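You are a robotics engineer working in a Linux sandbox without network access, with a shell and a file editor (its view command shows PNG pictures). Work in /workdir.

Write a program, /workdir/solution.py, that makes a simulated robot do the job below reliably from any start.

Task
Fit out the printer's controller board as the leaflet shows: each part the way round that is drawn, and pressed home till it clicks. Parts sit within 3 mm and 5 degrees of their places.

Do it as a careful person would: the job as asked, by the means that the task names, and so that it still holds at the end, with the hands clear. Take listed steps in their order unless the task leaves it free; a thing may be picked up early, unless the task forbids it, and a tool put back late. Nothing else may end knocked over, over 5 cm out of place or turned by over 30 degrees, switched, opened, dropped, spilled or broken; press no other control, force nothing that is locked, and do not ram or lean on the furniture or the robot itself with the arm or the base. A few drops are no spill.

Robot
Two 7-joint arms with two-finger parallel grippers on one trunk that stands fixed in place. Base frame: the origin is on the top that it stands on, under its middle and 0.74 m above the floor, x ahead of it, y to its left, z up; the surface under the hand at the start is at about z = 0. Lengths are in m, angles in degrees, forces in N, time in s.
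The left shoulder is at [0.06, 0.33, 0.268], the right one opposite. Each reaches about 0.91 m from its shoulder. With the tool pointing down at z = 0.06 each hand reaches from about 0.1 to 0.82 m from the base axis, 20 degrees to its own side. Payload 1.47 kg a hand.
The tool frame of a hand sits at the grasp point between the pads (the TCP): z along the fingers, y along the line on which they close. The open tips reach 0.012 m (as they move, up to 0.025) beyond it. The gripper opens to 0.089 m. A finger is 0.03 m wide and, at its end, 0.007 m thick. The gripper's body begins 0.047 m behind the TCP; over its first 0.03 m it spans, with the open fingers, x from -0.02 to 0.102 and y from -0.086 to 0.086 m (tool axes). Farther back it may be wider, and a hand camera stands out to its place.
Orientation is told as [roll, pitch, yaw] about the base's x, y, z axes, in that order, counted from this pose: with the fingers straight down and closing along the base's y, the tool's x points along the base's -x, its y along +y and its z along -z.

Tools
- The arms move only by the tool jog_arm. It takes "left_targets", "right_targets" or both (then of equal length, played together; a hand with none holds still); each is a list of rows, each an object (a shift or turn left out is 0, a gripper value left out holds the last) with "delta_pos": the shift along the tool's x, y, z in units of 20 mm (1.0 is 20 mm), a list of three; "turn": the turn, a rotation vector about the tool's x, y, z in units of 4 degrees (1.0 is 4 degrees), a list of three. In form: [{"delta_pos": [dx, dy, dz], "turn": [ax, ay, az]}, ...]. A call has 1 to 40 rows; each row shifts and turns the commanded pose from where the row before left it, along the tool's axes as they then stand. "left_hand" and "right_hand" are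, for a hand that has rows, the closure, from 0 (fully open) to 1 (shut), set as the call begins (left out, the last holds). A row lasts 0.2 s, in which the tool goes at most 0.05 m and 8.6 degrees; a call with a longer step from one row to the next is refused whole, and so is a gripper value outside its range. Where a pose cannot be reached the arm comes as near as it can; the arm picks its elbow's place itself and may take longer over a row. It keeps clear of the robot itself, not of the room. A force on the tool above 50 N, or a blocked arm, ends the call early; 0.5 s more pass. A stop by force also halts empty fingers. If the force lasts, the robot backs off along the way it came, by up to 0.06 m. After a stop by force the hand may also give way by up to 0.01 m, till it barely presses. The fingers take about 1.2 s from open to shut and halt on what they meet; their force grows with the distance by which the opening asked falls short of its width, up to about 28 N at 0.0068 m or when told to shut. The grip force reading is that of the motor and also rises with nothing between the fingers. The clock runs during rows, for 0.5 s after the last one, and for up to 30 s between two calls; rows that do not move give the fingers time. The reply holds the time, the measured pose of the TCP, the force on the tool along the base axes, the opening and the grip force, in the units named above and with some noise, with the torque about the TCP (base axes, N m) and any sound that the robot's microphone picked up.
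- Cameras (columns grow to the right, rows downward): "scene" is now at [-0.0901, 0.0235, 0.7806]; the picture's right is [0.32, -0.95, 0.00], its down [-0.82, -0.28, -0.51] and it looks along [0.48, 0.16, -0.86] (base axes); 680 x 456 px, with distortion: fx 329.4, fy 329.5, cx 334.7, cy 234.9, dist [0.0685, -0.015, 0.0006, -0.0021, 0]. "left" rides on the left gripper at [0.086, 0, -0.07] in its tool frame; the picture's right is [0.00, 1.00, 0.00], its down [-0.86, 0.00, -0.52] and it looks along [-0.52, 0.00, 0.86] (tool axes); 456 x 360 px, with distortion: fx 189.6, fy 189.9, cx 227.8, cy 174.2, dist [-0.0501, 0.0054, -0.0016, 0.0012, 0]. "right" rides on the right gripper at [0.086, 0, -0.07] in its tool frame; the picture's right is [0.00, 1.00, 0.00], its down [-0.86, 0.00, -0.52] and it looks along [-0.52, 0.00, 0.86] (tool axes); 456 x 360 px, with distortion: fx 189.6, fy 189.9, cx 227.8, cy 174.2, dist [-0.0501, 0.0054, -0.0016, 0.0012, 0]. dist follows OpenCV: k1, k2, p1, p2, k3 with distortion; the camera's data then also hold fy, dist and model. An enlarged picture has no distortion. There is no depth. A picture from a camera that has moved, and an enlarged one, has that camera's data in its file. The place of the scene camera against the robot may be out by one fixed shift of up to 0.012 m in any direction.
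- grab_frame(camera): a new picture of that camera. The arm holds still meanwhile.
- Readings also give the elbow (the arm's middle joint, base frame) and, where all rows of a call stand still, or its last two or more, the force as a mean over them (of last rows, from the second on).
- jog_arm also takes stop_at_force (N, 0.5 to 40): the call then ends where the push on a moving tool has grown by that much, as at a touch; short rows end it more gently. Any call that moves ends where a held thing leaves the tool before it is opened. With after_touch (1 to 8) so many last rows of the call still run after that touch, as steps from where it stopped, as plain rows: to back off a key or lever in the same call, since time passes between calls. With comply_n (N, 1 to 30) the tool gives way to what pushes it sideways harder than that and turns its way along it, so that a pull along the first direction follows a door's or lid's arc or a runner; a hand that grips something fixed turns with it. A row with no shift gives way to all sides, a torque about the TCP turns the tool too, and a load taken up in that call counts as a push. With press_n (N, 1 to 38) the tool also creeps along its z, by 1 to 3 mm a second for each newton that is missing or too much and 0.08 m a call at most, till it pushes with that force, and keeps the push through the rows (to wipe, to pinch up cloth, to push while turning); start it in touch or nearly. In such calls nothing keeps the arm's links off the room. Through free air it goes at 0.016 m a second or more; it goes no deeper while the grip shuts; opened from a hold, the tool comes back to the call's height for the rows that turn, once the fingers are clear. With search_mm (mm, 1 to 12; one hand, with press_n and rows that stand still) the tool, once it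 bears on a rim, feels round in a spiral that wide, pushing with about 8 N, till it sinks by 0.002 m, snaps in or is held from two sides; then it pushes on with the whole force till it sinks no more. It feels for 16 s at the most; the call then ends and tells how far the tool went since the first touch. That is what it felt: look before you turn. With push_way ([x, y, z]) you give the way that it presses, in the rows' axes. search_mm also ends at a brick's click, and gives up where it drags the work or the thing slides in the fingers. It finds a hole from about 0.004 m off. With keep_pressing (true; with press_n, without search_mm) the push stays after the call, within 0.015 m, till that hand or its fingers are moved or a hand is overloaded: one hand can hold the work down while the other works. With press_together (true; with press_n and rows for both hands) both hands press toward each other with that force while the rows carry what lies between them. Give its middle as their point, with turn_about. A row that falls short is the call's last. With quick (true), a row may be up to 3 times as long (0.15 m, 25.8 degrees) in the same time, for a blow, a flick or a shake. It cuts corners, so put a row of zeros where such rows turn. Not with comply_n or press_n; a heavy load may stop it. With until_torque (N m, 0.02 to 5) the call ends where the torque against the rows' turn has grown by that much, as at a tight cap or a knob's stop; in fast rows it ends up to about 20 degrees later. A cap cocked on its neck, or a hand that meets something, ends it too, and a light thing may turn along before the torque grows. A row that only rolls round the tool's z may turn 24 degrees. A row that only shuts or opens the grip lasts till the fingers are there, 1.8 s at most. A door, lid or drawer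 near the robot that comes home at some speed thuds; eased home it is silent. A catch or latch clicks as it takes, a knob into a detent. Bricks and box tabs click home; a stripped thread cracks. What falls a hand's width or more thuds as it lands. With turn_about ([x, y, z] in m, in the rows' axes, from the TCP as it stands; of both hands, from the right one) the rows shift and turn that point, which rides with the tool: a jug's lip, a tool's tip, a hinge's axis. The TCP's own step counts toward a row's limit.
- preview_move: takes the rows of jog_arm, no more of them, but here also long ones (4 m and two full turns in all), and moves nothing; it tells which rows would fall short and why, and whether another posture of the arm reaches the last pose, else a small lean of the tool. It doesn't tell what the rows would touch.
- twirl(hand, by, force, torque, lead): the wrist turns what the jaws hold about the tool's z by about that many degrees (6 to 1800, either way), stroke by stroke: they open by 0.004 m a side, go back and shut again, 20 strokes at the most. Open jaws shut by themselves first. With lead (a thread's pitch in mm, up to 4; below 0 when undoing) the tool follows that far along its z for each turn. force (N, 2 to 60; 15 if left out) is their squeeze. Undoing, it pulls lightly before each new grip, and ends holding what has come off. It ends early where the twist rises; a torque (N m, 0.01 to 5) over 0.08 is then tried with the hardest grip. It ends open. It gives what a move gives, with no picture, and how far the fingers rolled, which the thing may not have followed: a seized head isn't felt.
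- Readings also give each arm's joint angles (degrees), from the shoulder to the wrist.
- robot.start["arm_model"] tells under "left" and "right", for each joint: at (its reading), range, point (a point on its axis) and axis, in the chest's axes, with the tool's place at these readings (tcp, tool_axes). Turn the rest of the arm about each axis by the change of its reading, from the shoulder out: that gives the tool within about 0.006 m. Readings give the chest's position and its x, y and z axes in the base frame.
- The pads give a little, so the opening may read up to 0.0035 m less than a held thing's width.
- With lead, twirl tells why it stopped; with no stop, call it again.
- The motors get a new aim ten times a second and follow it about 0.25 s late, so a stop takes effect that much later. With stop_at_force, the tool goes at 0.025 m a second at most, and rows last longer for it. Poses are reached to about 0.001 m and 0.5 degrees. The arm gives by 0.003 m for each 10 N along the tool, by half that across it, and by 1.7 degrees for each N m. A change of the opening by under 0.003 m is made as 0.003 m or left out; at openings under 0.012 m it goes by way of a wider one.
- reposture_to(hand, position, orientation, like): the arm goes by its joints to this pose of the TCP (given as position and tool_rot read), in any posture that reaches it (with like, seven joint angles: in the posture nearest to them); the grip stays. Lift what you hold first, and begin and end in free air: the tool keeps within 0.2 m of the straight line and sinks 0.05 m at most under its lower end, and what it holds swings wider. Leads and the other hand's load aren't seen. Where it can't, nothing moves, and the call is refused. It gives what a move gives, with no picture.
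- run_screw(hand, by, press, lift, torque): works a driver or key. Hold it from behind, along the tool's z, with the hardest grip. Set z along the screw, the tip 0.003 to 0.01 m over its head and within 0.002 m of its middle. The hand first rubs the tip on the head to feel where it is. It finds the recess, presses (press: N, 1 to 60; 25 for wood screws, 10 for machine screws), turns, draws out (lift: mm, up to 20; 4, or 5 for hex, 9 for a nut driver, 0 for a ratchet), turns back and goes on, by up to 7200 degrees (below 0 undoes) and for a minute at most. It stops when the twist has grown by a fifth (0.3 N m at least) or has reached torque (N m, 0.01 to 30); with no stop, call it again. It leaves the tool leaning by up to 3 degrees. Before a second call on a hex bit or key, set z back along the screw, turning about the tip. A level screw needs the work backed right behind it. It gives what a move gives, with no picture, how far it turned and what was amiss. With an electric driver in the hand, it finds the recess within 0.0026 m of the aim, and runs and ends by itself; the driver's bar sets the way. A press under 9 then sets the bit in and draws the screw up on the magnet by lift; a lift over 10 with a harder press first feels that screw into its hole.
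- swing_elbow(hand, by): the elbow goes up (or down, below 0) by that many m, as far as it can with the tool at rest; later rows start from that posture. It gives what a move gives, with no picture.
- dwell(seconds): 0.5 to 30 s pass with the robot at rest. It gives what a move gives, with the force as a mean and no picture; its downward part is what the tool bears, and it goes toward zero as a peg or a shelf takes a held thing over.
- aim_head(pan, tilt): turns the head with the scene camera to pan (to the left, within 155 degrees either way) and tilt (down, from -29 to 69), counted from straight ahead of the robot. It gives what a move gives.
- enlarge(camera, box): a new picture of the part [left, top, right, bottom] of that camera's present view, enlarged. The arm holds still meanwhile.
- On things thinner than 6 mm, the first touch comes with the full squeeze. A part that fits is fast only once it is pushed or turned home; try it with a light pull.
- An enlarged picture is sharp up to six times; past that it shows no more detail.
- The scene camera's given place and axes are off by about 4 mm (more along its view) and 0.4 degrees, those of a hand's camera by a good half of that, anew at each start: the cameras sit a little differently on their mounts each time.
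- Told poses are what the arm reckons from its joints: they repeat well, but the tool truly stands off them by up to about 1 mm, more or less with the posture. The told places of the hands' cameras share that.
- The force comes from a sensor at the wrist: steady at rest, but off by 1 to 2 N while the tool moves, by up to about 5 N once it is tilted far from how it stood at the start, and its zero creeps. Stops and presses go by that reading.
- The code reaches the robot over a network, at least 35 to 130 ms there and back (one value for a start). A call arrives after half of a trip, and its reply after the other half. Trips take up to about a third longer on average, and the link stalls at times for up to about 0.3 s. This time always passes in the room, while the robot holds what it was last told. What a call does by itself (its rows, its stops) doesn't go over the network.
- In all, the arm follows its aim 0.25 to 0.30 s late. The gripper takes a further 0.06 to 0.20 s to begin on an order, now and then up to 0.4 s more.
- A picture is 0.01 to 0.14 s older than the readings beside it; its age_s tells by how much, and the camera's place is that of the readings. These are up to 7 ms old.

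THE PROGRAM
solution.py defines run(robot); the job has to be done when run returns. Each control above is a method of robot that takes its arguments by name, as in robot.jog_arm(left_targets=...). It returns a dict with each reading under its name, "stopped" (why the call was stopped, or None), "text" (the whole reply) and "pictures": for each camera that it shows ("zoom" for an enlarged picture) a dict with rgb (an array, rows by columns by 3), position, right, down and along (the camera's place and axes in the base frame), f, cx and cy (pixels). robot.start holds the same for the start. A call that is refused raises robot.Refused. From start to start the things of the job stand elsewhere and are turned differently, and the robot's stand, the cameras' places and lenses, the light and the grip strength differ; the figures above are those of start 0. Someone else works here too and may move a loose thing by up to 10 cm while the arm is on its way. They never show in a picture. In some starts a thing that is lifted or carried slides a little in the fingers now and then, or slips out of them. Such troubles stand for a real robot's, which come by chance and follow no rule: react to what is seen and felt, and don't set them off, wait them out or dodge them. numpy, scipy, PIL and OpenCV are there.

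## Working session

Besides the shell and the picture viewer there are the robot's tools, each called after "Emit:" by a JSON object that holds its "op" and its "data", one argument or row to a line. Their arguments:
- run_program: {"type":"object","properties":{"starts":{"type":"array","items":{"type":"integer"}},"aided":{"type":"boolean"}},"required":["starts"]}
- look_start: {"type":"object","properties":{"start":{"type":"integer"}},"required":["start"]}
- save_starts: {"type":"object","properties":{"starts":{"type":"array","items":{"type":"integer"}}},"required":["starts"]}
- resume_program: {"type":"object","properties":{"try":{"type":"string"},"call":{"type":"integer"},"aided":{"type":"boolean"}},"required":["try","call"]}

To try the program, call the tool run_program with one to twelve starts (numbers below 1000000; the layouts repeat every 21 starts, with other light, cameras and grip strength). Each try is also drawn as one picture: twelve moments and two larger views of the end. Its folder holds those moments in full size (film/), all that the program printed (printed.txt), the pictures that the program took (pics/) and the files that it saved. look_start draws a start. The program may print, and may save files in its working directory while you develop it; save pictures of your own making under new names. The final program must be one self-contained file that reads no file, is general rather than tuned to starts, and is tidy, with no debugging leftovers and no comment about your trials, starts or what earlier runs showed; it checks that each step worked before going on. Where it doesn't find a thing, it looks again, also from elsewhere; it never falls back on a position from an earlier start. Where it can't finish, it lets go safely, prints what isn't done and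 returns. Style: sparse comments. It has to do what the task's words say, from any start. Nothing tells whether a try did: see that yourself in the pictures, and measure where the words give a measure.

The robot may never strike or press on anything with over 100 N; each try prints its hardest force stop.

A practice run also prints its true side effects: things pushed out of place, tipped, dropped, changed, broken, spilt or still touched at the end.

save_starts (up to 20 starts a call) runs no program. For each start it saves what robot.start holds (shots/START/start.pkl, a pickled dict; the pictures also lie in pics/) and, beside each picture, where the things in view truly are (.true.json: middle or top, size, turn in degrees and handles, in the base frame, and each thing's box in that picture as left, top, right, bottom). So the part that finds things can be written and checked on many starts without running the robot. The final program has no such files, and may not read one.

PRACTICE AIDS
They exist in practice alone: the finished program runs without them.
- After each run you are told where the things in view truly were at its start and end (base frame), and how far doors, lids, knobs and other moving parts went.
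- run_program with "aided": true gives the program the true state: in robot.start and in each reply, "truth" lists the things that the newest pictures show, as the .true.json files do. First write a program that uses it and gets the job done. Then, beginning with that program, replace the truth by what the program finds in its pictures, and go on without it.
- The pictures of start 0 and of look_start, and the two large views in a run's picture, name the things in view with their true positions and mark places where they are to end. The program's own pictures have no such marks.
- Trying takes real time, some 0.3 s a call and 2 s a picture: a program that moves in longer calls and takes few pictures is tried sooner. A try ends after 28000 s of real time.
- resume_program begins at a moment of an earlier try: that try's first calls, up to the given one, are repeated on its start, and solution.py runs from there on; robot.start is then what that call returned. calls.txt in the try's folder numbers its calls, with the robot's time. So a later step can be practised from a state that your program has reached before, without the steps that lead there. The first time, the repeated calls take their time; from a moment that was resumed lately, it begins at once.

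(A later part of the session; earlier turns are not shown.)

```bash
cd /workdir && cat src/f_space.py src/h_find.py
```

```text
# ---------------------------------------------------------------- clearance

# Balls (x, y, z, radius) that cover each link of the left arm, in the link's axes; the right arm is its mirror image.
LINKS = {1: [(0, 0, 0, 58), (0, -60, 0, 62), (0, -50, 65, 60), (0, -15, 135, 58)],
         2: [(0, 0, 195, 52), (25, 0, 250, 54), (52, 0, 293, 52)],
         3: [(0, 45, 0, 50), (0, 88, 0, 50), (-35, 90, 50, 50), (-70, 72, 100, 52), (-77, 20, 122, 54)],
         4: [(0, 0, -160, 46), (0, 25, -105, 50), (0, 52, -50, 44), (0, 50, 0, 46)],
         5: [(0, 0, 0, 46), (-40, 0, 0, 48), (-76, 0, 0, 48), (-76, 0, 50, 46)]}
BODY = [(0, 0, -150, 48), *[(2, y, z, 36) for y in (-22, 22) for z in (-118, -90)],
        *[(4, y, -66, 28) for y in (-28, 0, 28)], *[(-44, -5, z, 22) for z in (-90, -112)],
        (94, 0, -81, 27), (66, 0, -102, 15), (45, 0, -122, 15)]
COLUMN = [(0, 0, z, r) for z, r in ((-255, 66), (-215, 60), (-170, 58), (-120, 58), (-65, 60))]
FOOT = [(*spot, z, 21) for spot in 33 * rot(2, np.arange(0, 360, 30))[:, :2, 0] for z in (14, 36)]
MAST = [(x, 0, 88, 40) for x in (44, 10, -25, -60, -95)] + [(10 - z / 6, 0, z, 45) for z in range(150, 800, 55)]
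PARK, PARK_ASIDE = np.array([[turn, -12, 0, 40, 0, 150, 0.0] for turn in (20, -70)])


def hand_balls(width):
    """Balls that cover the hand: the small ones are its fingers."""
    tip, half = tip_reach(width) / MM, width / MM / 2
    side = [(x, half + 3.4, tip - z, 3.6) for x in np.linspace(-12.4, 12.4, 6) for z in (3.5, 8.5)]
    side += [(x, half + 3.4, tip - z, 3.8) for x in (-12.4, 12.4) for z in (14, 20, 26, 32)]
    side += [(x, half + y, tip - 1.2, 1.2) for x in (-14.3, 14.3) for y in (1.2, 5.6)]
    side += [(x, half + 7.5, tip - z, 7) for x in (-4, 4) for z in (15.5, 24, 32)]
    side += [(x, y, z, 12) for x in (-6, 6) for y, z in ((half + 11, tip - 44), (half + 27, tip - 53), (half + 41, tip - 64))]
    side = np.array(side)
    return np.vstack([BODY, side, side * (1, -1, 1, 1)]) * MM


def place(T, balls):
    at = apply(T, balls[:, :3])
    return np.concatenate([at, np.broadcast_to(balls[:, 3:], at.shape[:-1] + (1,))], -1)


def arm_balls(hand, q):
    F, mirror = frames(hand, q), np.array([1, -SIGN[hand][0], 1, 1]) * MM
    return np.concatenate([place(F[i], balls * mirror) for i, balls in LINKS.items()], -2)


def column_balls(hand):
    return place(pose(p=SHOULDER[hand]), np.array(COLUMN) * MM)


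def load_balls(shape):
    half = (shape.hi - shape.lo) / 2
    if shape.radius < 0.05:
        return np.array([[*shape.middle, shape.radius]])
    spots = grid(spaced(-half[0], half[0], 0.02), spaced(-half[1], half[1], 0.02), [0]) + shape.middle
    return np.c_[spots, np.full(len(spots), 0.016)]


def boxes_of(thing):
    """The boxes (pose, low corner, high corner) that an arm must stay out of."""
    shape, T = thing.shape, thing.T
    if thing.kind is LEAFLET:
        return [(T, (-0.22, 0, -0.3), (0.22, 0.305, 0.006)), (T @ inv(LEAFLET.usual[0]), (-0.26, 0.16, 0), (0.26, 0.6, 0.32))]
    if thing.kind.large:
        return [(T, lo, hi) for lo, hi in shape.bounds if (hi - lo).min() > MM]
    return [(T, shape.lo, shape.hi)]


def apart(a, b):
    """The least gap between two sets of balls."""
    d = norm(a[..., :, None, :3] - b[..., None, :, :3]) - a[..., :, None, 3] - b[..., None, :, 3]
    return d.min((-1, -2))


class Space:
    """What one arm has to keep clear of: the table, the things, the robot, and all beyond the known work area."""

    def __init__(self, hand, things, balls, area, barred=()):
        self.hand, self.column, self.barred = hand, column_balls(hand), barred
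        self.balls = np.vstack([np.array(FOOT + MAST) * MM, balls])
        boxes = [b for thing in things for b in boxes_of(thing)] or [(np.eye(4), -Z, -Z)]
        self.boxes = inv(np.array([T @ pose(p=np.add(lo, hi) / 2) for T, lo, hi in boxes]))
        self.half = np.array([np.subtract(hi, lo) / 2 for _, lo, hi in boxes])
        self.sides = rot(2, np.arange(0, 360, 15.0))[:, :, 0]
        self.hull = (np.array(area) @ self.sides.T).max(0)

    def inside(self, p):
        return (self.hull - p @ self.sides.T).min(-1)

    def room(self, balls, table=True):
        """How much room the balls have, up to about 0.1 m; without table, the small ones may touch that."""
        p, r = balls[..., :3], balls[..., 3]
        spots = p.reshape(-1, 3)
        mid, reach = (spots.min(0) + spots.max(0)) / 2, norm(np.ptp(spots, axis=0)) / 2 + r.max() + 0.1
        d = np.minimum(self.inside(p) + 0.24, np.where(table | (r > 0.01), p[..., 2], 1.0))
        near = norm(np.maximum(np.abs(self.boxes[:, :3, :3] @ mid + self.boxes[:, :3, 3]) - self.half, 0)) < reach
        if near.any():
            local = (p @ self.boxes[near, :3, :3].reshape(-1, 3).T).reshape(*r.shape, -1, 3) + self.boxes[near, :3, 3]
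            d = np.minimum(d, norm(np.maximum(np.abs(local) - self.half[near], 0)).min(-1))
        near = self.balls[norm(self.balls[:, :3] - mid) - self.balls[:, 3] < reach]
        return np.minimum((d - r).min(-1), apart(balls, near) if len(near) else 1.0)

    def hand_room(self, T, width, table=True):
        balls = hand_balls(width)
        balls[:, 3] += np.where(balls[:, 3] > 0.01, 4 * MM, 0)
        balls = place(T, balls)
        return np.minimum(self.room(balls, table), apart(balls, self.column) - 5 * MM)

    def arm_room(self, q, extra):
        """The room of the links, and of the hand (extra: its balls) against its own arm."""
        links, hand = arm_balls(self.hand, q), place(forward(self.hand, q), extra)
        own = np.minimum(apart(links[..., 12:, :], self.column), apart(links[..., 14:, :], links[..., :4, :]))
        return np.min([self.room(links) - 0.015, own - 0.01, apart(hand, links[..., :13, :]) - 0.01], 0)

    def stance(self, path, near, width):
        """The easiest clear postures along tool poses, leaning to those near a given one; None if there are none."""
        qs = postures(self.hand, path[0], margin=9)
        for q in self.barred:
            qs = qs[np.abs(qs - q).max(1) > 30]
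        if not len(qs):
            return None
        qs = qs[np.argsort(strain(self.hand, qs) + norm(qs - near) / 250)]
        body = hand_balls(width)[:len(BODY)]
        for some in np.array_split(qs, len(qs) // 24 + 1):
            for q in some[self.arm_room(some, body) > 0.004][::4]:
                along = self.along(q, path, width)
                if along is not None:
                    return along
        return None

    def along(self, q, path, width):
        """The postures along tool poses from a given one, if they are clear; else None."""
        qs = follow(self.hand, q, path)
        return qs if qs is not None and self.arm_room(qs, hand_balls(width)[:len(BODY)]).min() > 0 else None

    def route(self, start, goal, balls, rng, shunned=(), margin=0.03, low=False):
        """Postures to pass, in straight joint moves, on a clear way from one to the other; None if none is found.

        It keeps away from the middles of the shunned moves. A low way keeps the tool near the table and over the work area.
        """
        tools = forward(self.hand, np.array([start, goal]))[:, :3, 3]
        ceiling, border = tools[:, 2].max() + 0.15, min(self.inside(tools).min(), 0) - 0.07

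        def room(q):
            T = forward(self.hand, q)
            hand, tool = place(T, balls), T[..., :3, 3]
            high = (hand[..., 2] - hand[..., 3]).min(-1) - 0.05
            if low:
                high = np.min([high, ceiling - tool[..., 2], self.inside(tool) - border], 0)
            for a, b in shunned:
                high = np.where(norm(q - (a + b) / 2) < 0.35 * norm(b - a), -1, high)
            return np.min([self.arm_room(q, balls) + 0.02, self.room(hand), apart(hand, self.column), high], 0)

        def free(a, b):
            f = np.linspace(0, 1, int(np.abs(b - a).max() / 3) + 2)[:, None]
            qs = a + f * (b - a)
            need = np.minimum(margin, np.min([ends[i] + np.abs(qs - q).max(1) / 3000 for i, q in enumerate((start, goal))], 0))
            return all((room(qs[i::4]) > need[i::4]).all() for i in range(min(4, len(qs))))

        ends = np.minimum(room(np.array([start, goal])), margin) - 0.004
        if free(start, goal):
            return [goal]
        mix = rng.random((600 if low else 300, 2)) ** (1, 5 if low else 1.5)
        vias = start + mix[:, :1] * (goal - start)
        vias[:, [1, 3, 5]] += mix[:, 1:] * (PARK - vias)[:, [1, 3, 5]]
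        vias = np.clip(vias + rng.normal(0, 40, vias.shape) * rng.random((len(vias), 1)), LOW + 12, HIGH - 12)
        vias = vias[np.argsort(norm(vias - start) + norm(vias - goal))]
        vias = vias[room(vias) > margin + 0.01]
        for via in vias[:50]:
            if free(start, via) and free(via, goal):
                return [via, goal]
        trees = [[start]], [[goal]]
        for i in range((150 if low else 500) if len(vias) else 0):
            aim = vias[rng.integers(len(vias))] + rng.normal(0, 25, 7)
            path = min(trees[i % 2], key=lambda path: norm(path[-1] - aim))
            via = np.clip(path[-1] + unit(aim - path[-1]) * rng.uniform(8, 50), LOW + 10, HIGH - 10)
            if free(path[-1], via):
                trees[i % 2].append(path + [via])
                rest = min(trees[1 - i % 2], key=lambda path: norm(path[-1] - via))
                if free(via, rest[-1]):
                    stops, way = (path + [via] + rest[::-1])[::1 - 2 * (i % 2)], []
                    while len(stops) > 1:
                        stops = stops[next((j for j in range(len(stops) - 1, 1, -1) if free(stops[0], stops[j])), 1):]
                        way.append(stops[0])
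                    return way
        return None


def legs(hand, start, goal):
    """Stops along a straight move of the joints, between which the tool stays near a straight line."""
    for count in range(1, 9):
        stops = np.linspace(start, goal, count + 1)
        paths = forward(hand, np.linspace(stops[:-1], stops[1:], 9))[..., :3, 3]
        sag = (np.minimum(paths[0], paths[-1]) - paths)[..., 2].max()
        if norm(paths - np.linspace(paths[0], paths[-1], 9)).max() < 0.12 and sag < 0.03:
            break
    return stops[1:]


def strain(hand, q):
    """How awkward postures are: near the joints' stops, with a low or swung elbow, a wrist bent back, or nearly singular."""
    F = frames(hand, q)
    ease = np.linalg.svd(jacobian(hand, F) / np.repeat([0.3, 1], 3)[:, None], compute_uv=False)[..., -1]
    stops = (((2 * q - LOW - HIGH) / (HIGH - LOW)) ** 8).sum(-1)
    wrist = ramp(q[..., 5], 25, -5) + ramp(np.abs(q[..., 4]), 90, 140) + ramp(q[..., 3], 45, 30)
    return 2 * stops + 0.15 / (ease + 0.02) + 6 * (0.57 - F[3][..., 2, 3]) + (q[..., 2] / 100) ** 2 + 1.5 * wrist


# ---------------------------------------------------------------- finding things

def missing(rig, kind):
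    return kind.count - len(rig.all(kind))


def taken(rig, point, margin):
    """Whether a place on the table lies on or beside a known thing or the robot's feet."""
    if min(norm((point - foot)[:2]) for foot in (*SHOULDER.values(), np.zeros(3))) < 0.058 + margin:
        return True
    for thing in rig.things:
        for T, lo, hi in boxes_of(thing):
            local = apply(inv(T), point)
            if norm(local - np.clip(local, lo, hi)) < margin:
                return True
    return False


def spot(rig, pic, at, radius, vague=False):
    """Takes note of the missing things that the picture shows within radius of a place."""
    for kind in (LEAFLET, BOARD, BRIDGE, HOLDER):
        if missing(rig, kind) and (vague or kind is not LEAFLET):
            mark, T, _ = sweep(pic, kind, at, radius)
            note('sweep', kind.name, mark, T[:3, 3] * 1000 if T is not None else '')  #D
            if mark > 0.6:
                thing = Thing(kind, T, vague=vague)
                rig.things.append(thing)
                pic.blockers[thing] = kind.shape, T
                if kind is HOLDER and missing(rig, CARD):
                    rig.things.append(Thing(CARD, T @ CARD_SLOT, thing, vague=True))
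    finds = []
    for kind in STEPS:
        if missing(rig, kind) and not kind.large:
            places = [p for p in hints(pic, kind, at, radius)[:150] if p[0] > -0.08 and not taken(rig, p + 0.008 * Z, 0.002)]
            finds += [(*locate(pic, kind, p, 0.012, kind.usual if vague else kind.rests), kind)
                      for p in places[:50 if kind is PILLAR else missing(rig, kind) + 7]]
    for mark, T, _, kind in sorted(finds, key=lambda find: -find[0]):
        thing = Thing(kind, T, vague=vague)
        if mark > 0.3: note('find', kind.name, mark, thing.middle * 1000, missing(rig, kind), taken(rig, thing.middle, 0.003), v=2)  #D
        mark -= 0.3 * sum(lost.kind is kind and norm(lost.middle - thing.middle) < 0.015 for lost in rig.lost)
        if mark > 0.5 and missing(rig, kind) and not taken(rig, thing.middle, 0.003):
            thing.mark = mark  #D
            rig.things.append(thing)


def bare_places(rig, pic):
    """Places amid the parts where the picture shows nothing but the table."""
    spots = grid(np.arange(0.1, 0.62, 0.015), np.arange(-0.4, 0.4, 0.015), [0])
    patch = disc_of_shifts(0.025, 0.005)
    spots = spots[pic.shows(spots) & pic.framed(spots, 60)]
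    u, v = np.moveaxis(pic.project(spots[:, None] + patch), -1, 0).astype(int)
    tones = np.log(pic.rgb[v.clip(0, pic.size[1] - 1), u.clip(0, pic.size[0] - 1)] + 5.0)
    tone, even = np.median(tones, 1), np.ptp(tones, axis=1).max(1) < 0.3
    amid = np.min([norm(spots - thing.middle) for thing in rig.things if thing.kind is not LEAFLET], 0)
    table = np.median(tone[even & (amid < 0.1)], 0)
    return spots[even & (amid < 0.2) & (np.ptp(tone - table, axis=1) < 0.12) & (np.abs(tone - table).max(1) < 0.45)]


def work_places(rig):
    """Places on the table where a part might lie."""
    spots = grid(np.arange(0, 0.95, 0.04), np.arange(-0.9, 0.9, 0.04), [0])
    near = np.min([norm(spots - p * (1, 1, 0)) for p in rig.area], 0) < 0.18
    return np.array([p for p in spots[near] if not taken(rig, p + 0.005 * Z, 0.015)])


def survey(rig, pan=10, tilt=56):
    """Looks the table over with the head's camera."""
    for arm in rig.arms:
        arm.park()
    rig.call('aim_head', pan=pan, tilt=tilt)
    pic = rig.overview('scene')
    keep('overview', pic)  #D
    spot(rig, pic, np.array([0.4, 0.05, 0]), 0.65, vague=True)
    if rig.all(BOARD):
        rig.extent = rig.area
        rig.bare, places = bare_places(rig, pic), work_places(rig)
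        rig.unseen = places[~np.all([pic.shows(places + 0.015 * way, 10) for way in (X, Y, -X, -Y)], 0)]
    return pic


def vantage(rig, point, distance, yaws=np.arange(0, 360, 30)):
    """Brings a hand to where its camera faces the point from that distance; returns the arm, or None if neither can."""
    options = []
    for arm in rig.arms:
        space, outward = arm.space(), unit(np.cross(point - SHOULDER[arm.hand], Z))
        for lean, yaw in itertools.product((0, 25), yaws):
            R = Rotation.from_rotvec(lean * outward, degrees=True).as_matrix() @ rot(2, yaw) @ DOWN
            T = pose(R, point - R @ apply(arm.mount, distance * Z))
            steep = -(T @ arm.mount)[2, 2]
            qs = space.stance([T], arm.q, OPEN) if steep > 0.6 and space.hand_room(T, OPEN) > 0.03 else None
            if qs is not None:
                options.append((effort(arm, qs[0]) - 3 * steep + rig.jitter(), arm, qs[0]))
    if not options:
        return None
    _, arm, q = min(options, key=lambda option: option[0])
    arm.travel(q)
    arm.grip(OPEN)
    return arm


def search(rig, kind):
    """Looks for a missing thing with the hands' cameras: first where the view was blocked or it was lost, then all over."""
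    count = missing(rig, kind)
    for _ in range(14):
        if not len(rig.unseen):
            survey(rig, *rig.rng.uniform((-10, 48), (30, 64)))
            rig.unseen = work_places(rig)
        if missing(rig, kind) < count:
            return
        at = rig.unseen[(norm(rig.unseen[:, None] - rig.unseen) < 0.15).sum(1).argmax()]
        rig.unseen = rig.unseen[norm(rig.unseen - at) > 0.07]
        note('search', kind.name, at * 1000, len(rig.unseen))  #D
        arm = vantage(rig, at, 0.33)
        if arm:
            pic = rig.overview(arm.hand)
            keep('search', pic)  #D
            spot(rig, pic, at, 0.3)
            rig.unseen = rig.unseen[~pic.shows(rig.unseen, 20) | (norm(rig.unseen - at) > 0.25)]
    if missing(rig, kind) == count:
        raise Trouble(f'no {kind.name} is to be seen')
```

```bash
cd /workdir && cat src/g_rig.py
```

```text
# ---------------------------------------------------------------- the robot

class Trouble(Exception):
    """A step did not go as planned."""


class Refusal(Trouble):
    """The robot refused a call."""


def camera_pose(data):
    return pose(Rotation.from_matrix(np.transpose([data['right'], data['down'], data['along']])).as_matrix(), data['position'])


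class Arm:
    """One arm with its hand and camera. It is the base of the thing that it holds.

    The tool follows its commanded pose (aim) in steps of about a millimetre, so moves are reckoned from the aim.
    """

    def __init__(self, rig, hand):
        self.rig, self.hand, self.holds_at = rig, hand, 0.0
        self.aim, self.rest, self.barred = self.T, PARK, []
        self.mount = inv(self.T) @ camera_pose(rig.read['pictures'][hand])

    def reading(self, name):
        return np.array(self.rig.read[f'{self.hand}_{name}'], float)

    @property
    def T(self):
        return pose(Rotation.from_euler('xyz', self.reading('tool_rot'), degrees=True).as_matrix() @ DOWN, self.reading('position'))

    @property
    def q(self):
        return self.reading('joint angles')

    @property
    def width(self):
        return float(self.reading('width'))

    @property
    def force(self):
        return self.reading('contact_force')

    @property
    def other(self):
        return next(arm for arm in self.rig.arms if arm is not self)

    @property
    def load(self):
        return next((thing for thing in self.rig.things if thing.base is self), None)

    @property
    def hold(self):
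        return Grip(self.load.own, self.holds_at, 0.0)

    def balls(self):
        """Balls that cover the hand and its load, in the tool's frame."""
        load = [place(self.load.own, load_balls(self.load.shape))] if self.load else []
        return np.vstack([hand_balls(self.width), *load])

    def space(self, *ignored, other=None):
        """The room of this arm, without the given things, and with the other arm parked or in the given posture."""
        mate, other = self.other.hand, self.other.rest if other is None else other
        hand = place(forward(mate, other), hand_balls(self.other.width)[::2])
        things = [thing for thing in self.rig.things if thing not in ignored and thing.base not in self.rig.arms]
        balls = np.vstack([column_balls(mate), arm_balls(mate, other), hand])
        # The robot keeps its arms well off each other's shoulder.
        balls[:len(COLUMN) + len(LINKS[1]), 3] += 0 if self.rig.troubles % 2 else 0.015
        return Space(self.hand, things, balls, self.rig.area, self.barred)

    def command(self, tool, aim, **args):
        """Makes a move that is to end at this aim; returns why it stopped early, if it did."""
        reply = self.rig.call(tool, **args)
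        stopped = reply['stopped']
        self.aim = self.T if stopped or any('out of reach' in key for key in reply) else aim
        for arm in self.rig.arms:
            if arm.load and arm.width < 0.4 * arm.holds_at:
                raise self.rig.lose(arm.load, 'slipped out of the fingers')
        return stopped

    def jog(self, path=(), still=1, width=None, **options):
        poses = [self.aim, *path]
        steps = [inv(a) @ b for a, b in zip(poses, path)]
        rows = [{'delta_pos': (T[:3, 3] / 0.02).tolist(),
                 'turn': (Rotation.from_matrix(T[:3, :3]).as_rotvec(degrees=True) / 4).tolist()} for T in steps]
        if width is not None:
            options[f'{self.hand}_hand'] = float(np.clip(1 - width / OPEN, 0, 1))
        return self.command('jog_arm', poses[-1], **{f'{self.hand}_targets': rows + [{}] * still}, **options)

    def move(self, T, step=0.025, **options):
        n = int(np.clip(np.ceil(max(gap(self.aim, T) / step, angle(self.aim, T) / 6)), 1, 37))
        return self.jog(between(self.aim, T, np.arange(1, n + 1) / n), **options)

    def toward(self, T, **options):
        """A straight move through free air, as far as the arm gets."""
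        stopped = self.move(T, **options)
        if stopped:
            self.barred.append(self.q)
            raise Trouble(stopped)

    def go(self, T, tolerance=1.3, **options):
        """A straight move through free air, corrected if the tool is not within tolerance (mm) of the pose."""
        for _ in range(3):
            self.toward(T, **options)
            if gap(self.T, T) < tolerance * MM and angle(self.T, T) < 0.3 + 0.5 * tolerance:
                return
            note('resync', diff(T, self.T), v=2)  #D
            self.aim = self.T
        if gap(self.T, T) > (tolerance + 2) * MM:
            self.barred.append(self.q)
            raise Trouble('a pose is out of reach')

    def feel(self, T, step, force):
        """A slow straight move that ends at a touch; returns whether it touched."""
        way = unit((T - self.aim)[:3, 3])
        stopped = self.move(T, step, stop_at_force=force)
        if stopped and 'line' in stopped:
            self.aim = shifted(T, way * ((self.T - T)[:3, 3] @ way))
        return bool(stopped)

    def back_off(self, by):
        self.toward(backed(self.T, by), still=0)

    def grip(self, width):
        self.jog(width=width)

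    def bear(self, force, zero):
        """Leans on what the tool touches so that it pushes back straight up with that force, allowing for the arm's give."""
        J, more = jacobian(self.hand, frames(self.hand, self.q)), force * Z - (self.force - zero)
        give = J @ J[:3].T @ more / 900 + np.r_[more * (0.13, 0.13, 0.26) * MM, 0, 0, 0]
        T = pose(Rotation.from_rotvec(-give[3:]).as_matrix() @ self.aim[:3, :3], self.aim[:3, 3] - give[:3])
        return self.move(T, step=0.003, still=2)

    def rock(self, about, by):
        """Tips the tool to and fro about the x and the y axis of a frame, without lifting it."""
        tips = [pose(rot(axis, side * by)) for axis in (0, 1) for side in (1, 1, 0, -1, -1, 0)]
        return self.jog([about @ tip @ inv(about) @ self.aim for tip in tips], still=2)

    def relax(self):
        self.move(self.T, step=0.005)

    def reposture(self, q):
        """A straight move of the joints; returns whether the robot took it on."""
        T = forward(self.hand, q)
        turn = Rotation.from_matrix(T[:3, :3] @ DOWN).as_euler('xyz', degrees=True)
        try:
            stopped = self.command('reposture_to', T, hand=self.hand, position=T[:3, 3].tolist(),
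                                   orientation=turn.tolist(), like=q.tolist())
        except Refusal:
            note('refused', self.hand[0], self.q, q)  #D
            return False
        note('rep', self.hand[0], q, 'off', np.abs(self.q - q).max(), T[:3, 3] * 1000, v=2)  #D
        if stopped:
            raise Trouble(stopped)
        return True

    def edge_on(self, q):
        """Gets part of the way along a move of the joints that the robot refuses as a whole."""
        step = q - self.q
        while np.abs(step).max() > 20:
            step = step / 2
            if self.reposture(self.q + step):
                return
        note('trace', step)  #D
        stopped = self.jog(forward(self.hand, self.q + np.linspace(0, step, 13)[1:]), stop_at_force=10)
        if stopped:
            raise Trouble(stopped)

    def wend(self, q):
        """Goes to a posture by a clear way, and finds a new one where the robot refuses a leg or strays from it."""
        refused = []
        for _ in range(14):
            way = 0 < len(refused) < 3 and self.route(q, refused) or self.route(q)
            if not way:
                break
            for stop in [stop for a, b in zip([self.q, *way], way) for stop in legs(self.hand, a, b)]:
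                if not self.reposture(stop):
                    refused.append((self.q, stop))
                    if len(refused) > 2:
                        self.edge_on(stop)
                    break
                if np.abs(self.q - stop).max() > 30:
                    break
            if np.abs(self.q - q).max() <= 30 and gap(self.T, forward(self.hand, q)) < 0.015 and angle(self.T, forward(self.hand, q)) < 4:
                return
        raise Trouble('there is no clear way for the arm')

    def route(self, q, shunned=()):
        balls, space = self.balls(), self.space(other=self.other.q)
        tips = [[x, 0, 0.012, self.width / 2 + 0.016] for x in (-0.006, 0.006)]
        find = functools.partial(space.route, self.q, q, np.vstack([balls[balls[:, 3] > 0.01], tips]), self.rig.rng, shunned)
        return self.load and find(low=True) or find() or find(margin=0.014)

    def travel(self, q):
        """Goes to a posture; the other arm parks first if it is empty and in the way."""
        mate = self.other
        if not mate.load and not mate.parked():
            there = np.vstack([arm_balls(self.hand, q), place(forward(self.hand, q), self.balls())])
            if apart(there, np.vstack([arm_balls(mate.hand, mate.q), place(mate.T, mate.balls())])) < 0.2 or not self.route(q):
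                mate.park()
        self.barred.append(q)
        self.wend(q)
        self.barred.pop()

    def parked(self):
        return np.abs(self.q - self.rest)[:6].max() < 15

    def park(self):
        if not self.parked():
            self.wend(np.r_[self.rest[:6], np.clip(self.q[6], -120, 120)])

    def look(self, point, reach):
        """An enlarged picture of all within reach of a point."""
        lens = self.rig.lenses[self.hand]
        size = np.array(lens['rgb'].shape[1::-1])
        c = apply(inv(self.T @ self.mount), point)
        uv = c[:2] / max(c[2], 0.02)
        half = size * np.clip(reach / max(c[2], 0.02) * lens['f'] / size[1], 1 / 12, 0.49)
        centre = np.clip(uv * (1 + lens['dist'][0] * min(uv @ uv, 2)) * lens['f'] + (lens['cx'], lens['cy']), half, size - half)
        return self.rig.zoom(self.hand, np.r_[centre - half, centre + half])

    def calibrate(self):
        """Finds where the camera sits on the hand, from the edges of the fingers."""
        views = []
        for width in (0.06, 0.02):
            self.jog(still=5, width=width)
            pic = self.look(apply(self.T, 0.01 * Z), width / 2 + 0.024).of(self)
            views.append((pic, fingers(round(self.width, 4))))
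        pic, shape = views[1]
        shifts = grid(*[np.arange(-4, 4.1, 0.8) * MM] * 2, [0]) @ pic.T[:3, :3].T
        T = slide(pic.window(apply(self.T, shape.middle), 0.05, 0.5 * MM), shape, self.T, shifts)[1]
        for slack in (2.0, 0.8):
            T, found = fit(views, T, doubt((3, 3, 3), (0.25, 0.25, 0.25)), slack * MM, self.T)
        self.mount = inv(T) @ self.T @ self.mount
        # The fingers' rounded edges make them look nearer than they are.
        self.mount[:3, 3] += 1.5 * MM * unit(self.mount[:3, 3] - 0.02 * Z)
        note('mount', self.hand, diff(self.T, T), found)  #D
        show('mount', [(p, s, T) for p, s in views])  #D


class Rig:
    """The robot, and what is known of the things around it."""

    def __init__(self, robot):
        self.robot, self.read, self.things = robot, dict(robot.start), []
        self.lenses, self.rng = dict(robot.start['pictures']), np.random.default_rng(0)
        self.arms = [Arm(self, hand) for hand in HANDS]
        self.extent = [*SHOULDER.values(), *(arm.T[:3, 3] for arm in self.arms)]
        self.bare, self.unseen = np.zeros((2, 0, 3))
        self.skews, self.lost, self.clicks, self.troubles = [], [], 0, 0

    def call(self, tool, **args):
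        try:
            reply = getattr(self.robot, tool)(**args)
        except self.robot.Refused as refusal:
            raise Refusal(f'{tool} was refused: {refusal}')
        self.read.update(reply)
        trace(self, tool, args, reply)  #D
        self.clicks += any(sound in str(reply.get('heard')) for sound in ('snap', 'click'))
        return reply

    def lose(self, thing, how):
        """Forgets where a thing is, so that it is sought around there first; returns the trouble to raise."""
        self.unseen = thing.middle * (1, 1, 0) + disc_of_shifts(0.12, 0.04)
        self.things = [other for other in self.things if thing not in (other, other.base)]
        self.lost.append(Thing(thing.kind, thing.T))
        return Trouble(f'the {thing.kind.name} {how}')

    def count_troubles(self, count):
        """The more has gone wrong with the part in hand, the more the choices are varied."""
        self.troubles = count
        for arm in self.arms:
            arm.rest = PARK_ASIDE if count % 4 > 1 else PARK
            if count % 4 == 0:
                arm.barred.clear()

    def jitter(self):
        return 0.5 * self.troubles * self.rng.random()

    def all(self, kind):
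        return [thing for thing in self.things if thing.kind is kind]

    @property
    def board(self):
        return self.all(BOARD)[0]

    def on_board(self):
        return [thing for thing in self.things if thing.base and thing.base in self.all(BOARD)]

    @property
    def skew(self):
        """By how much the head's camera misplaces things on the table."""
        return np.mean(self.skews, 0) if self.skews else np.zeros(3)

    @property
    def area(self):
        """Points that span the work area."""
        return self.extent + [thing.middle for thing in self.things if thing.kind is not LEAFLET]

    def zoom(self, camera, box):
        data = self.call('enlarge', camera=camera, box=[int(v) for v in box])['pictures']['zoom']
        T = shifted(camera_pose(data), self.skew)
        blockers = {thing: (thing.shape, thing.T) for thing in self.things if thing.kind is not CARD}
        balls = [np.array(FOOT + MAST[:3]) * MM * (1, 1, 1, 0.7)]
        for arm in self.arms:
            blockers[arm] = fingers(round(arm.width, 4)), arm.T
            hand, links = hand_balls(arm.width), arm_balls(arm.hand, arm.q)
            if arm.hand == camera:
                T, hand, links = arm.T @ arm.mount, hand[len(BODY):], links[:12]
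            balls += [column_balls(arm.hand), place(arm.T, hand[hand[:, 3] > 0.01]), links]
        return Picture(np.ascontiguousarray(data['rgb']), data['f'], (data['cx'], data['cy']), T, blockers, np.vstack(balls))

    def overview(self, camera):
        """The view of a camera, enlarged three times; of a hand's camera, only what lies beyond the gripper."""
        size = np.array(self.lenses[camera]['rgb'].shape[1::-1])
        tiles = grid(range(3), range(3 if camera == 'scene' else 2)) * size * 0.325
        return stitch([self.zoom(camera, np.r_[corner, corner + size * 0.35]) for corner in tiles])
```

```bash
cd /workdir && cat src/i_plan.py src/j_look.py
```

```text
# ---------------------------------------------------------------- planning

PAD, PLATE = 0.0145, 0.016
Grip = collections.namedtuple('Grip', 'held width cost')
Reach = collections.namedtuple('Reach', 'arm grip opening q')


def backed(T, by):
    return T @ pose(p=-by * Z)


def lowest(T, width):
    hand = place(T, hand_balls(width))
    return (hand[:, 2] - hand[:, 3]).min()


def effort(arm, q):
    return strain(arm.hand, q) + norm(q - arm.q) / 250


def clasp(shape, R, tip, cost):
    """The grip with the tool's axes R and the middle of its tips near a point, both in the thing's frame; None if poor."""
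    pts = (np.vstack([shape.edges[:, :3], shape.faces[:, :3]]) - tip) @ R
    pts = pts[(np.abs(pts[:, 0]) < PAD) & (np.abs(pts[:, 1]) < 0.04) & (pts[:, 2] < -0.6 * MM)]
    if len(pts) < 8:
        return None
    lo, hi = pts[:, 1].min(), pts[:, 1].max()
    sides = [pts[np.abs(pts[:, 1] - end) < 0.8 * MM][:, ::2] for end in (lo, hi)]
    patch = (np.min([side.max(0) for side in sides], 0) - np.max([side.min(0) for side in sides], 0)) / MM
    if hi - lo > 0.06 or patch.min() < 0.8 or patch.max() < 3:
        return None
    tool = pose(R, tip + R @ (0, (lo + hi) / 2, -tip_reach(hi - lo)))
    return Grip(inv(tool), hi - lo, cost + 2 - np.prod(np.minimum(patch, 12)) ** 0.5 / 6)


def best_first(grips):
    return sorted(filter(None, grips), key=lambda grip: grip.cost)


@functools.lru_cache
def top_grips(kind):
    """Grips from above, with which a part can be fitted."""
    grips = []
    for top, yaw, aside in itertools.product(kind.tops, range(0, 360, 30 if kind is PILLAR else 90), (0, 0.007, -0.007)):
        R = rot(2, yaw) @ DOWN
        if not (kind is CARD and yaw % 180 or kind is BRIDGE and aside):
            grips.append(clasp(kind.shape, R, top * Z + aside * R[:, 0], abs(aside) * 120))
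    return best_first(grips)


def table_grips(thing, low=False):
    """Grips for a thing as it lies; the low ones leave its top free for the other hand."""
    T, kind, grips = thing.T, thing.kind, []
    level = T[:3, np.argmin(np.abs(T[2, :3]))]
    height = apply(T, corners(kind.shape.lo, kind.shape.hi))[:, 2]
    floor = max(height.min(), 0) + np.clip(0.25 * np.ptp(height) - 0.001, 0.0003, 0.0025)
    yaws = np.degrees(np.arctan2(level[1], level[0])) + np.arange(0, 360, 30 if kind is PILLAR and upright(T) else 90)
    for yaw, tilt in itertools.product(yaws, (0,) if low else (0, 15, -15, 30, -30, 45, -45)):
        R = rot(2, yaw) @ DOWN @ rot(1, tilt)
        own = T[:3, :3].T @ R
        if kind is CARD and upright(T) and abs(own[1, 1]) < 0.5 or low and abs(own[2, 0]) < 0.9:
            continue
        for aside in (0,) if low else np.arange(-18, 19, 6) * MM:
            tip = thing.middle + aside * rot(2, yaw)[:, 0]
            if low:
                tip += T[:3, 2] * (kind.waist - PLATE - kind.shape.middle[2])
            tip[2] = max(floor + PLATE * abs(R[2, 0]), height.max() - 0.02)
            grips.append(clasp(kind.shape, own, apply(inv(T), tip), abs(tilt) / 15 + abs(aside) * 40))
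        for knob in () if low else kind.knobs:
            grips.append(clasp(kind.shape, own, knob + PLATE * abs(R[2, 0]) * Z, abs(tilt) / 15 + 2))
    return best_first(grips)


def upright(T):
    return T[2, 2] > 0.9


@functools.lru_cache
def stands(kind):
    """The ways in which a part can be laid down, each with whether it can then be taken up for good."""
    rests = [rest @ alike for rest in kind.rests for alike in kind.alike]
    return [(rest, upright(rest) or bool(table_grips(Thing(kind, rest), low=True))) for rest in rests]


def layings(kind, grip, onward=True):
    """The ways (rest, pose when let go) to lay a part down from this grip. It may be let go a little askew or high."""
    ways = []
    for rest in (rest for rest, handy in stands(kind) if handy or not onward):
        down = (rest @ inv(grip.held))[:3, 2]
        lean, mid = np.degrees(np.arccos(np.clip(-down[2], -1, 1))), apply(rest, kind.shape.middle)
        askew = Rotation.from_rotvec(unit(np.cross(Z, down)) * np.clip(lean - 40, 0, 20), degrees=True).as_matrix()
        freed = pose(askew, mid) @ shifted(rest, -mid)
        drop = max(-lowest(freed @ inv(grip.held), grip.width + 0.008), 0)
        if lean < 62 and drop < 0.007:
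            ways.append((lean + drop / MM, rest, shifted(freed, drop * Z)))
    return [way[1:] for way in sorted(ways, key=lambda way: way[0])]


def approach(space, T, width, rise, table=True, way=None):
    """Poses from T back along the tool's axis, or another way, if the hand is clear at all of them."""
    path = shifted(T, np.linspace(0, rise, 5)[:, None] * (-T[:3, 2] if way is None else way))
    room = space.hand_room(path, width, table)
    return path[::2] if room[0] > 0 and room[1:].min() > 0.001 and room[-1] > 0.008 else None


def reach(arm, thing, grip, T=None):
    """How the arm comes at a thing on the table (or at T, where it will lie) for this grip; None if it can't."""
    space, tool = arm.space(thing), (thing.T if T is None else T) @ inv(grip.held)
    if norm(tool[:3, 3] - SHOULDER[arm.hand]) > 0.98:
        return None
    for play in (0.012, 0.007, 0.004):
        path = approach(space, tool, grip.width + play + 0.002, 0.105, table=False)
        if path is not None:
            qs = space.stance(path, arm.q, grip.width)
            return None if qs is None else Reach(arm, grip._replace(cost=grip.cost + 1 - 80 * play), grip.width + play, qs[-1])
    return None


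def seatings(arm, kind, seat, grip):
    """Yields the ways (pose of the part, posture over it) in which the arm can bring a part home in this grip."""
    space = arm.space()
    for T in arm.rig.board.T @ seat @ kind.alike:
        tool = T @ inv(grip.held)
        path = approach(space, tool, grip.width + 0.003, kind.travel + 0.07, way=Z) if tool[2, 2] < -0.96 else None
        qs = None if path is None else space.stance(path, arm.q, grip.width)
        if qs is not None:
            yield T, qs[-1]


def open_spots(rig, spots, cost, *ignored):
    """The best few of these places on the table, by their cost and the room around them, with that room."""
    things = [thing for thing in rig.things if thing not in ignored and thing.base not in rig.arms]
    room = Space('left', things, np.vstack([column_balls(hand) for hand in HANDS]), rig.area).room
    room = np.min([room(np.c_[spots + z * Z, np.zeros(len(spots))][:, None], False) for z in (0.01, 0.1)], 0)
    chosen = []
    for i in np.argsort(cost - np.minimum(room, 0.085) + rig.rng.normal(0, 0.002 + 0.005 * rig.troubles, len(cost))):
        if len(chosen) < 12 and all(norm(spots[i] - p) > 0.05 for p, _ in chosen):
            chosen.append((spots[i], room[i]))
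    return chosen


def meeting(giver, thing, grip, takes):
    """Yields where the other arm can take the part over, in one of the given grips: (giver's posture, Reach)."""
    taker, shape = giver.other, thing.shape
    giving = place(inv(grip.held), np.vstack([hand_balls(grip.width), hand_balls(grip.width + 0.008)]))
    takes = [take for take in takes if min(apart(place(backed(inv(take.held), by), hand_balls(take.width + 0.008)), giving)
                                           for by in (0, 0.02, 0.05)) > 0.3 * MM]
    if not takes:
        return
    spaces = giver.space(thing), taker.space(thing)
    body, inward = hand_balls(0.03)[:len(BODY)], -np.sign(SHOULDER[giver.hand][1])
    spots = grid(np.arange(0.3, 0.6, 0.03), np.arange(-0.15, 0.16, 0.03), [0])
    for spot, room in open_spots(giver.rig, spots, 0.3 * norm(spots - 0.42 * X), thing)[:5]:
        for ahead, roll in itertools.product((-0.2, -0.7, 0.3), (0, 20, -20)):
            aims = unit(np.array([[ahead, inward, -1], [ahead, -inward, -1]])) @ rot(0, roll)
            R = Rotation.align_vectors([*aims, Z], [grip.held[2, :3], -Z, grip.held[0, :3]], (1, 1, 0.01))[0].as_matrix()
            T = pose(R, spot + (0.13 if room > 0.04 else 0.18) * Z - R @ shape.middle)
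            path = approach(spaces[0], T @ inv(grip.held), grip.width + 0.008, 0.09)
            qs = None if path is None or spaces[0].hand_room(path[0], 0.04) < 0.025 else spaces[0].stance(path, giver.q, grip.width)
            if qs is None:
                continue
            space = taker.space(thing)
            space.balls = np.vstack([space.balls, arm_balls(giver.hand, qs[0]) + (0, 0, 0, 0.01), place(path[0], body)])
            for take in takes[:4]:
                way = approach(space, T @ inv(take.held), take.width + 0.008, 0.07)
                ts = None if way is None or spaces[1].hand_room(way[0], 0.04) < 0.025 else space.stance(way, taker.q, take.width)
                if ts is not None:
                    yield qs[0], Reach(taker, take, take.width + 0.008, ts[-1])


class Plan:
    """The choices for bringing a part of one kind to one seat."""

    def __init__(self, rig, kind, seat):
        self.rig, self.kind, self.seat = rig, kind, seat
        self.takes = functools.lru_cache(self.takes)

    def takes(self, arm):
        """The grips in which this arm can fit the part; their cost includes its strain in doing so."""
        grips = []
        for grip in top_grips(self.kind):
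            strains = [strain(arm.hand, q) for _, q in itertools.islice(seatings(arm, self.kind, self.seat, grip), 2)]
            grips.append(strains and grip._replace(cost=grip.cost + 0.6 * min(strains)))
        return best_first(grips)

    def last_pick(self, thing, T):
        """The best pick of the thing at T from which it gets to the seat without being put down again."""
        if upright(T):
            options = [(arm, grip) for arm in self.rig.arms for grip in self.takes(arm)]
        else:
            options = [(arm, grip._replace(cost=grip.cost + self.takes(arm.other)[0].cost))
                       for grip in table_grips(Thing(self.kind, T), low=True) for arm in self.rig.arms if self.takes(arm.other)]
        for way in self.ranked(thing, options, T):
            if upright(T) or any(meeting(way.arm, thing, way.grip, self.takes(way.arm.other))):
                return way
        return None

    def ranked(self, thing, options, T, most=8):
        options = sorted(options, key=lambda option: option[1].cost)
        ways = itertools.islice(filter(None, (reach(arm, thing, grip, T) for arm, grip in options)), most)
        return sorted(ways, key=lambda way: way.grip.cost + 0.6 * effort(way.arm, way.q) + self.rig.jitter())

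    def lay_by(self, arm, thing, grip, onward=True):
        """Where to lay the thing, held in this grip, so that it can go on to the seat: (pose, Reach); or None."""
        spots = self.rig.bare
        far = np.array([norm((spots - SHOULDER[hand])[:, :2]) for hand in HANDS])
        cost = 0.15 * norm(spots - 0.36 * X) + 0.5 * np.maximum(far.max(0) - 0.58, 0.28 - far.min(0)).clip(0)
        spots = [spot for spot, room in open_spots(self.rig, spots, cost, thing) if room > 0.02 + thing.shape.radius]
        for (rest, freed), spot in itertools.product(layings(self.kind, grip, onward)[:2], spots):
            for turn in flat(spot[0], spot[1], self.rig.rng.permutation(np.arange(0, 360, 45))):
                way = reach(arm, thing, grip, turn @ freed)
                if way and (not onward or self.last_pick(thing, turn @ rest)):
                    return turn @ freed, way
        return None

    def pick(self, things):
        """Which of the things to take up, and how: for good if that can be done, else to lay it somewhere handier."""
        for thing in things:
            way = self.last_pick(thing, thing.T)
            if way:
                return thing, way
        for onward, thing in itertools.product((True, False), things):
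            options = [(arm, grip) for grip in table_grips(thing) if layings(self.kind, grip, onward) for arm in self.rig.arms]
            for way in self.ranked(thing, options, thing.T):
                if self.lay_by(way.arm, thing, way.grip, onward):
                    return thing, way
        raise Trouble(f'there is no way to take up a {self.kind.name}')


# ---------------------------------------------------------------- close looks

def settled(thing):
    """The pose of a thing that lies on the table, put flat and at the table's height."""
    rest = thing.kind.rest_like(thing.T)
    M = thing.T[:3, :3] @ rest[:3, :3].T
    T = flat(*thing.middle[:2], np.degrees(np.arctan2(M[1, 0] - M[0, 1], M[0, 0] + M[1, 1]))) @ rest
    return T if gap(T, thing.T) < 0.008 and angle(T, thing.T) < 8 and not thing.base else thing.T


def follow_up(rig, pic, thing, radius):
    """Finds a thing again near where it was; returns whether it is there."""
    kind, before, view = thing.kind, thing.middle, pic.of(thing)
    enough, spread = 1.15 if kind is BOARD else 0.55, doubt((3, 3, 1), (0.3, 0.3, 5))
    finds = [refine(view, thing.shape, shake_in(pic, thing, 5), spread)]

    def poor(level):
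        return max(mark / max(seen, 0.5) for mark, _, seen in finds) < level

    rest, at = kind.rest_like(thing.T), before * (1, 1, 0)
    if thing.vague or poor(1.25 * enough if kind.large else 1.2):
        rests = [rest] + [other for other in kind.usual if angle(other @ kind.alike, rest).min() > 1]
        finds.append(locate(view, kind, at, radius, rests, 3 if kind.large else 4))
        if kind is BOARD:
            finds += [refine(view, kind.shape, finds[1][1] @ pose(p=pitch * X), spread) for pitch in (-0.028, 0.028)]
    if poor(1.2) and not thing.vague and not kind.large:
        finds.append(locate(view, kind, at, radius, kind.rests))
    mark, T, seen = max(finds, key=lambda find: find[0])
    note('again', kind.name, [round(float(f[0]), 2) for f in finds], seen, diff(thing.T, T), v=2)  #D
    if mark < enough * max(seen, 0.5):
        keep('gone ' + kind.name, pic, T0=thing.T)  #D
        return False
    thing.T = min(T @ kind.alike, key=lambda T: angle(T, thing.T))
    if thing.vague and norm(thing.middle - before) < 0.03:
        skew = rig.skew
        rig.skews.append(skew + (thing.middle - before) * (1, 1, 0))
        for other in rig.things:
            if other.vague and not other.base and other is not thing:
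                other.T = shifted(other.T, rig.skew - skew)
    thing.vague = False
    pic.blockers.update({other: (other.shape, other.T) for other in rig.things if other in pic.blockers})
    return True


def look_around(arm, thing):
    """Brings the places of a thing on the table and of its neighbours up to date; returns the picture."""
    rig, thing = arm.rig, thing.base or thing
    pic = arm.look(thing.middle, max(0.08, thing.shape.radius + 0.04))
    if not follow_up(rig, pic, thing, 0.03):
        raise rig.lose(thing, 'is not where it was')
    for other in rig.things:
        near = norm(other.middle - thing.middle) < 0.05 + other.shape.radius + thing.shape.radius
        if near and other.vague and not other.base and other.kind is not LEAFLET and rate(pic.of(other), other.shape, other.T)[1] > 0.4:
            follow_up(rig, pic, other, 0.02)
    return pic


def shake_in(pic, thing, by):
    """Shifts a thing across the view, by up to so many mm, to where it best matches the picture."""
    view = pic.of(thing).window(thing.middle, thing.shape.radius + by * MM, 0.4 * thing.shape.step)
    return slide(view, thing.shape, thing.T, disc_of_shifts(by * MM, 0.7 * MM) @ pic.T[:3, :3].T)[1]


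def sharpen(pics, thing, spread, slack=1.2):
    """Fits a thing's pose closely to the pictures; returns the share of its edges that were found in the last."""
    views = [(pic.of(thing).window(thing.middle, thing.shape.radius + 0.006, 0.14 * MM), thing.kind.detail) for pic in pics]
    prior = settled(thing) if spread[2].any() else thing.T
    T = fit(views, thing.T, spread, slack * MM, prior)[0]
    T, found = fit(views, T, spread, 0.5 * MM, prior)
    note('fit', thing.kind.name, found, diff(pose(p=thing.middle), pose(T[:3, :3] @ thing.T[:3, :3].T, apply(T, thing.shape.middle))), v=2)  #D
    show('fit ' + thing.kind.name, [(pics[-1].of(thing), thing.shape, T)], pics[-1].ground(pics[-1].size / 2.0, thing.middle[2]) if thing.kind.large else None, min(thing.shape.radius * 1.3, pics[-1].size[1] / 2 * pics[-1].pixel(thing.middle)))  #D
    thing.T = T
    return found


def check_load(arm, pic=None):
    """Measures how the load sits in the fingers; returns whether it has slid or turned in them."""
    thing, R, before = arm.load, arm.T[:3, :3], arm.load.T
    shape = thing.kind.detail
    pic = pic or arm.look(thing.middle, shape.radius + 0.008)
    keep('held ' + thing.kind.name, pic, tool=arm.T, held=thing.own, q=arm.q)  #D
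    view = pic.of(thing).window(thing.middle, shape.radius + 0.012, 0.22 * shape.step)
    view.blank(thing.middle[2])

    def judge(guess, spread):
        T, found = fit([(view, shape)], fit([(view, shape)], guess, spread, 0.8 * shape.step)[0], spread, 0.4 * MM, guess)
        return rate(view, shape, T)[0] + found - 0.011 * angle(T, before), T

    pivot, shifts = arm.T @ pose(p=0.016 * Z), np.arange(-6, 9, 0.5)[:, None] * MM * R[:, 2]
    slides = [slide(view, shape, T, shifts) for T in pivot @ pose(rot(1, np.arange(-40, 41, 4.0))) @ inv(pivot) @ before]
    guesses = []
    for _, T in sorted(slides, key=lambda t: 0.01 * angle(t[1], before) - t[0]):
        if len(guesses) < 4 and all(angle(T, other) > 6 for other in guesses):
            guesses.append(T)
    slid = max((judge(T, doubt((1.5, 0.4, 2), (1, 4, 1), R)) for T in guesses), key=lambda t: t[0])
    stayed = judge(before, doubt((0.6, 0.4, 0.6), (1, 1.5, 1), R))
    note('held', thing.kind.name, 'stayed', stayed[0], 1.0, 'slid', slid[0], diff(arm.T @ pose(p=apply(thing.own, shape.middle)), pose(slid[1][:3, :3] @ thing.own[:3, :3].T, apply(slid[1], shape.middle))), v=2)  #D
    if slid[0] > stayed[0] + 0.15:
        thing.T = slid[1]
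    sharpen([pic], thing, doubt((0.6, 0.4, 0.5), (1.5, 3, 1.5), R))
    return gap(thing.T, before) > 1.5 * MM or angle(thing.T, before) > 4


def read_card(rig, card):
    """Looks at one face of the card in its holder, to tell on which side the label is."""
    arm = vantage(rig, card.middle, 0.2, heading(card.T) + np.array([90, 65, 115, -90, -65, -115]))
    if not arm:
        raise Trouble('the card can not be looked at')
    look_around(arm, card)
    pic = arm.look(card.middle, 0.035)
    keep('card', pic, T0=card.T)  #D
    view = pic.window(card.middle, 0.03, 0.4 * MM)
    sides = [refine(view, card.shape, slide(view, card.shape, T, disc_of_shifts(0.005, MM))[1], doubt((2, 1, 0.5), (3, 1, 1), T[:3, :3]))
             for T in spun(card.base.T @ CARD_SLOT, card.shape, (0, 180))]
    mark, card.T, _ = max(sides, key=lambda side: side[0])
    note('card', [round(s[0], 2) for s in sides], diff(card.base.T @ CARD_SLOT, card.T))  #D
    show('card', [(pic, card.shape, card.T)])  #D
    if mark < 0.3:
        raise rig.lose(card, 'is not in its holder')
    card.vague = False


def find_board(arm, near):
    """Brings the board's pose up to date from over the given point; returns the picture."""
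    rig, board = arm.rig, arm.rig.board
    for reach, radius in ((0.11, 0.025), (0.4, 0.13)):
        pic = arm.look(near, reach)
        keep('board', pic, T0=board.T)  #D
        if follow_up(rig, pic, board, radius):
            sharpen([pic], board, doubt((3, 3, 0.7), (0.15, 0.15, 2)))
            return pic
    mark, T, _ = sweep(rig.overview('scene').of(board, *rig.on_board()), BOARD, board.middle * (1, 1, 0), 0.3)
    if mark > 0.5:
        board.T, board.vague = T, True
    raise Trouble('the board is not where it was')
```

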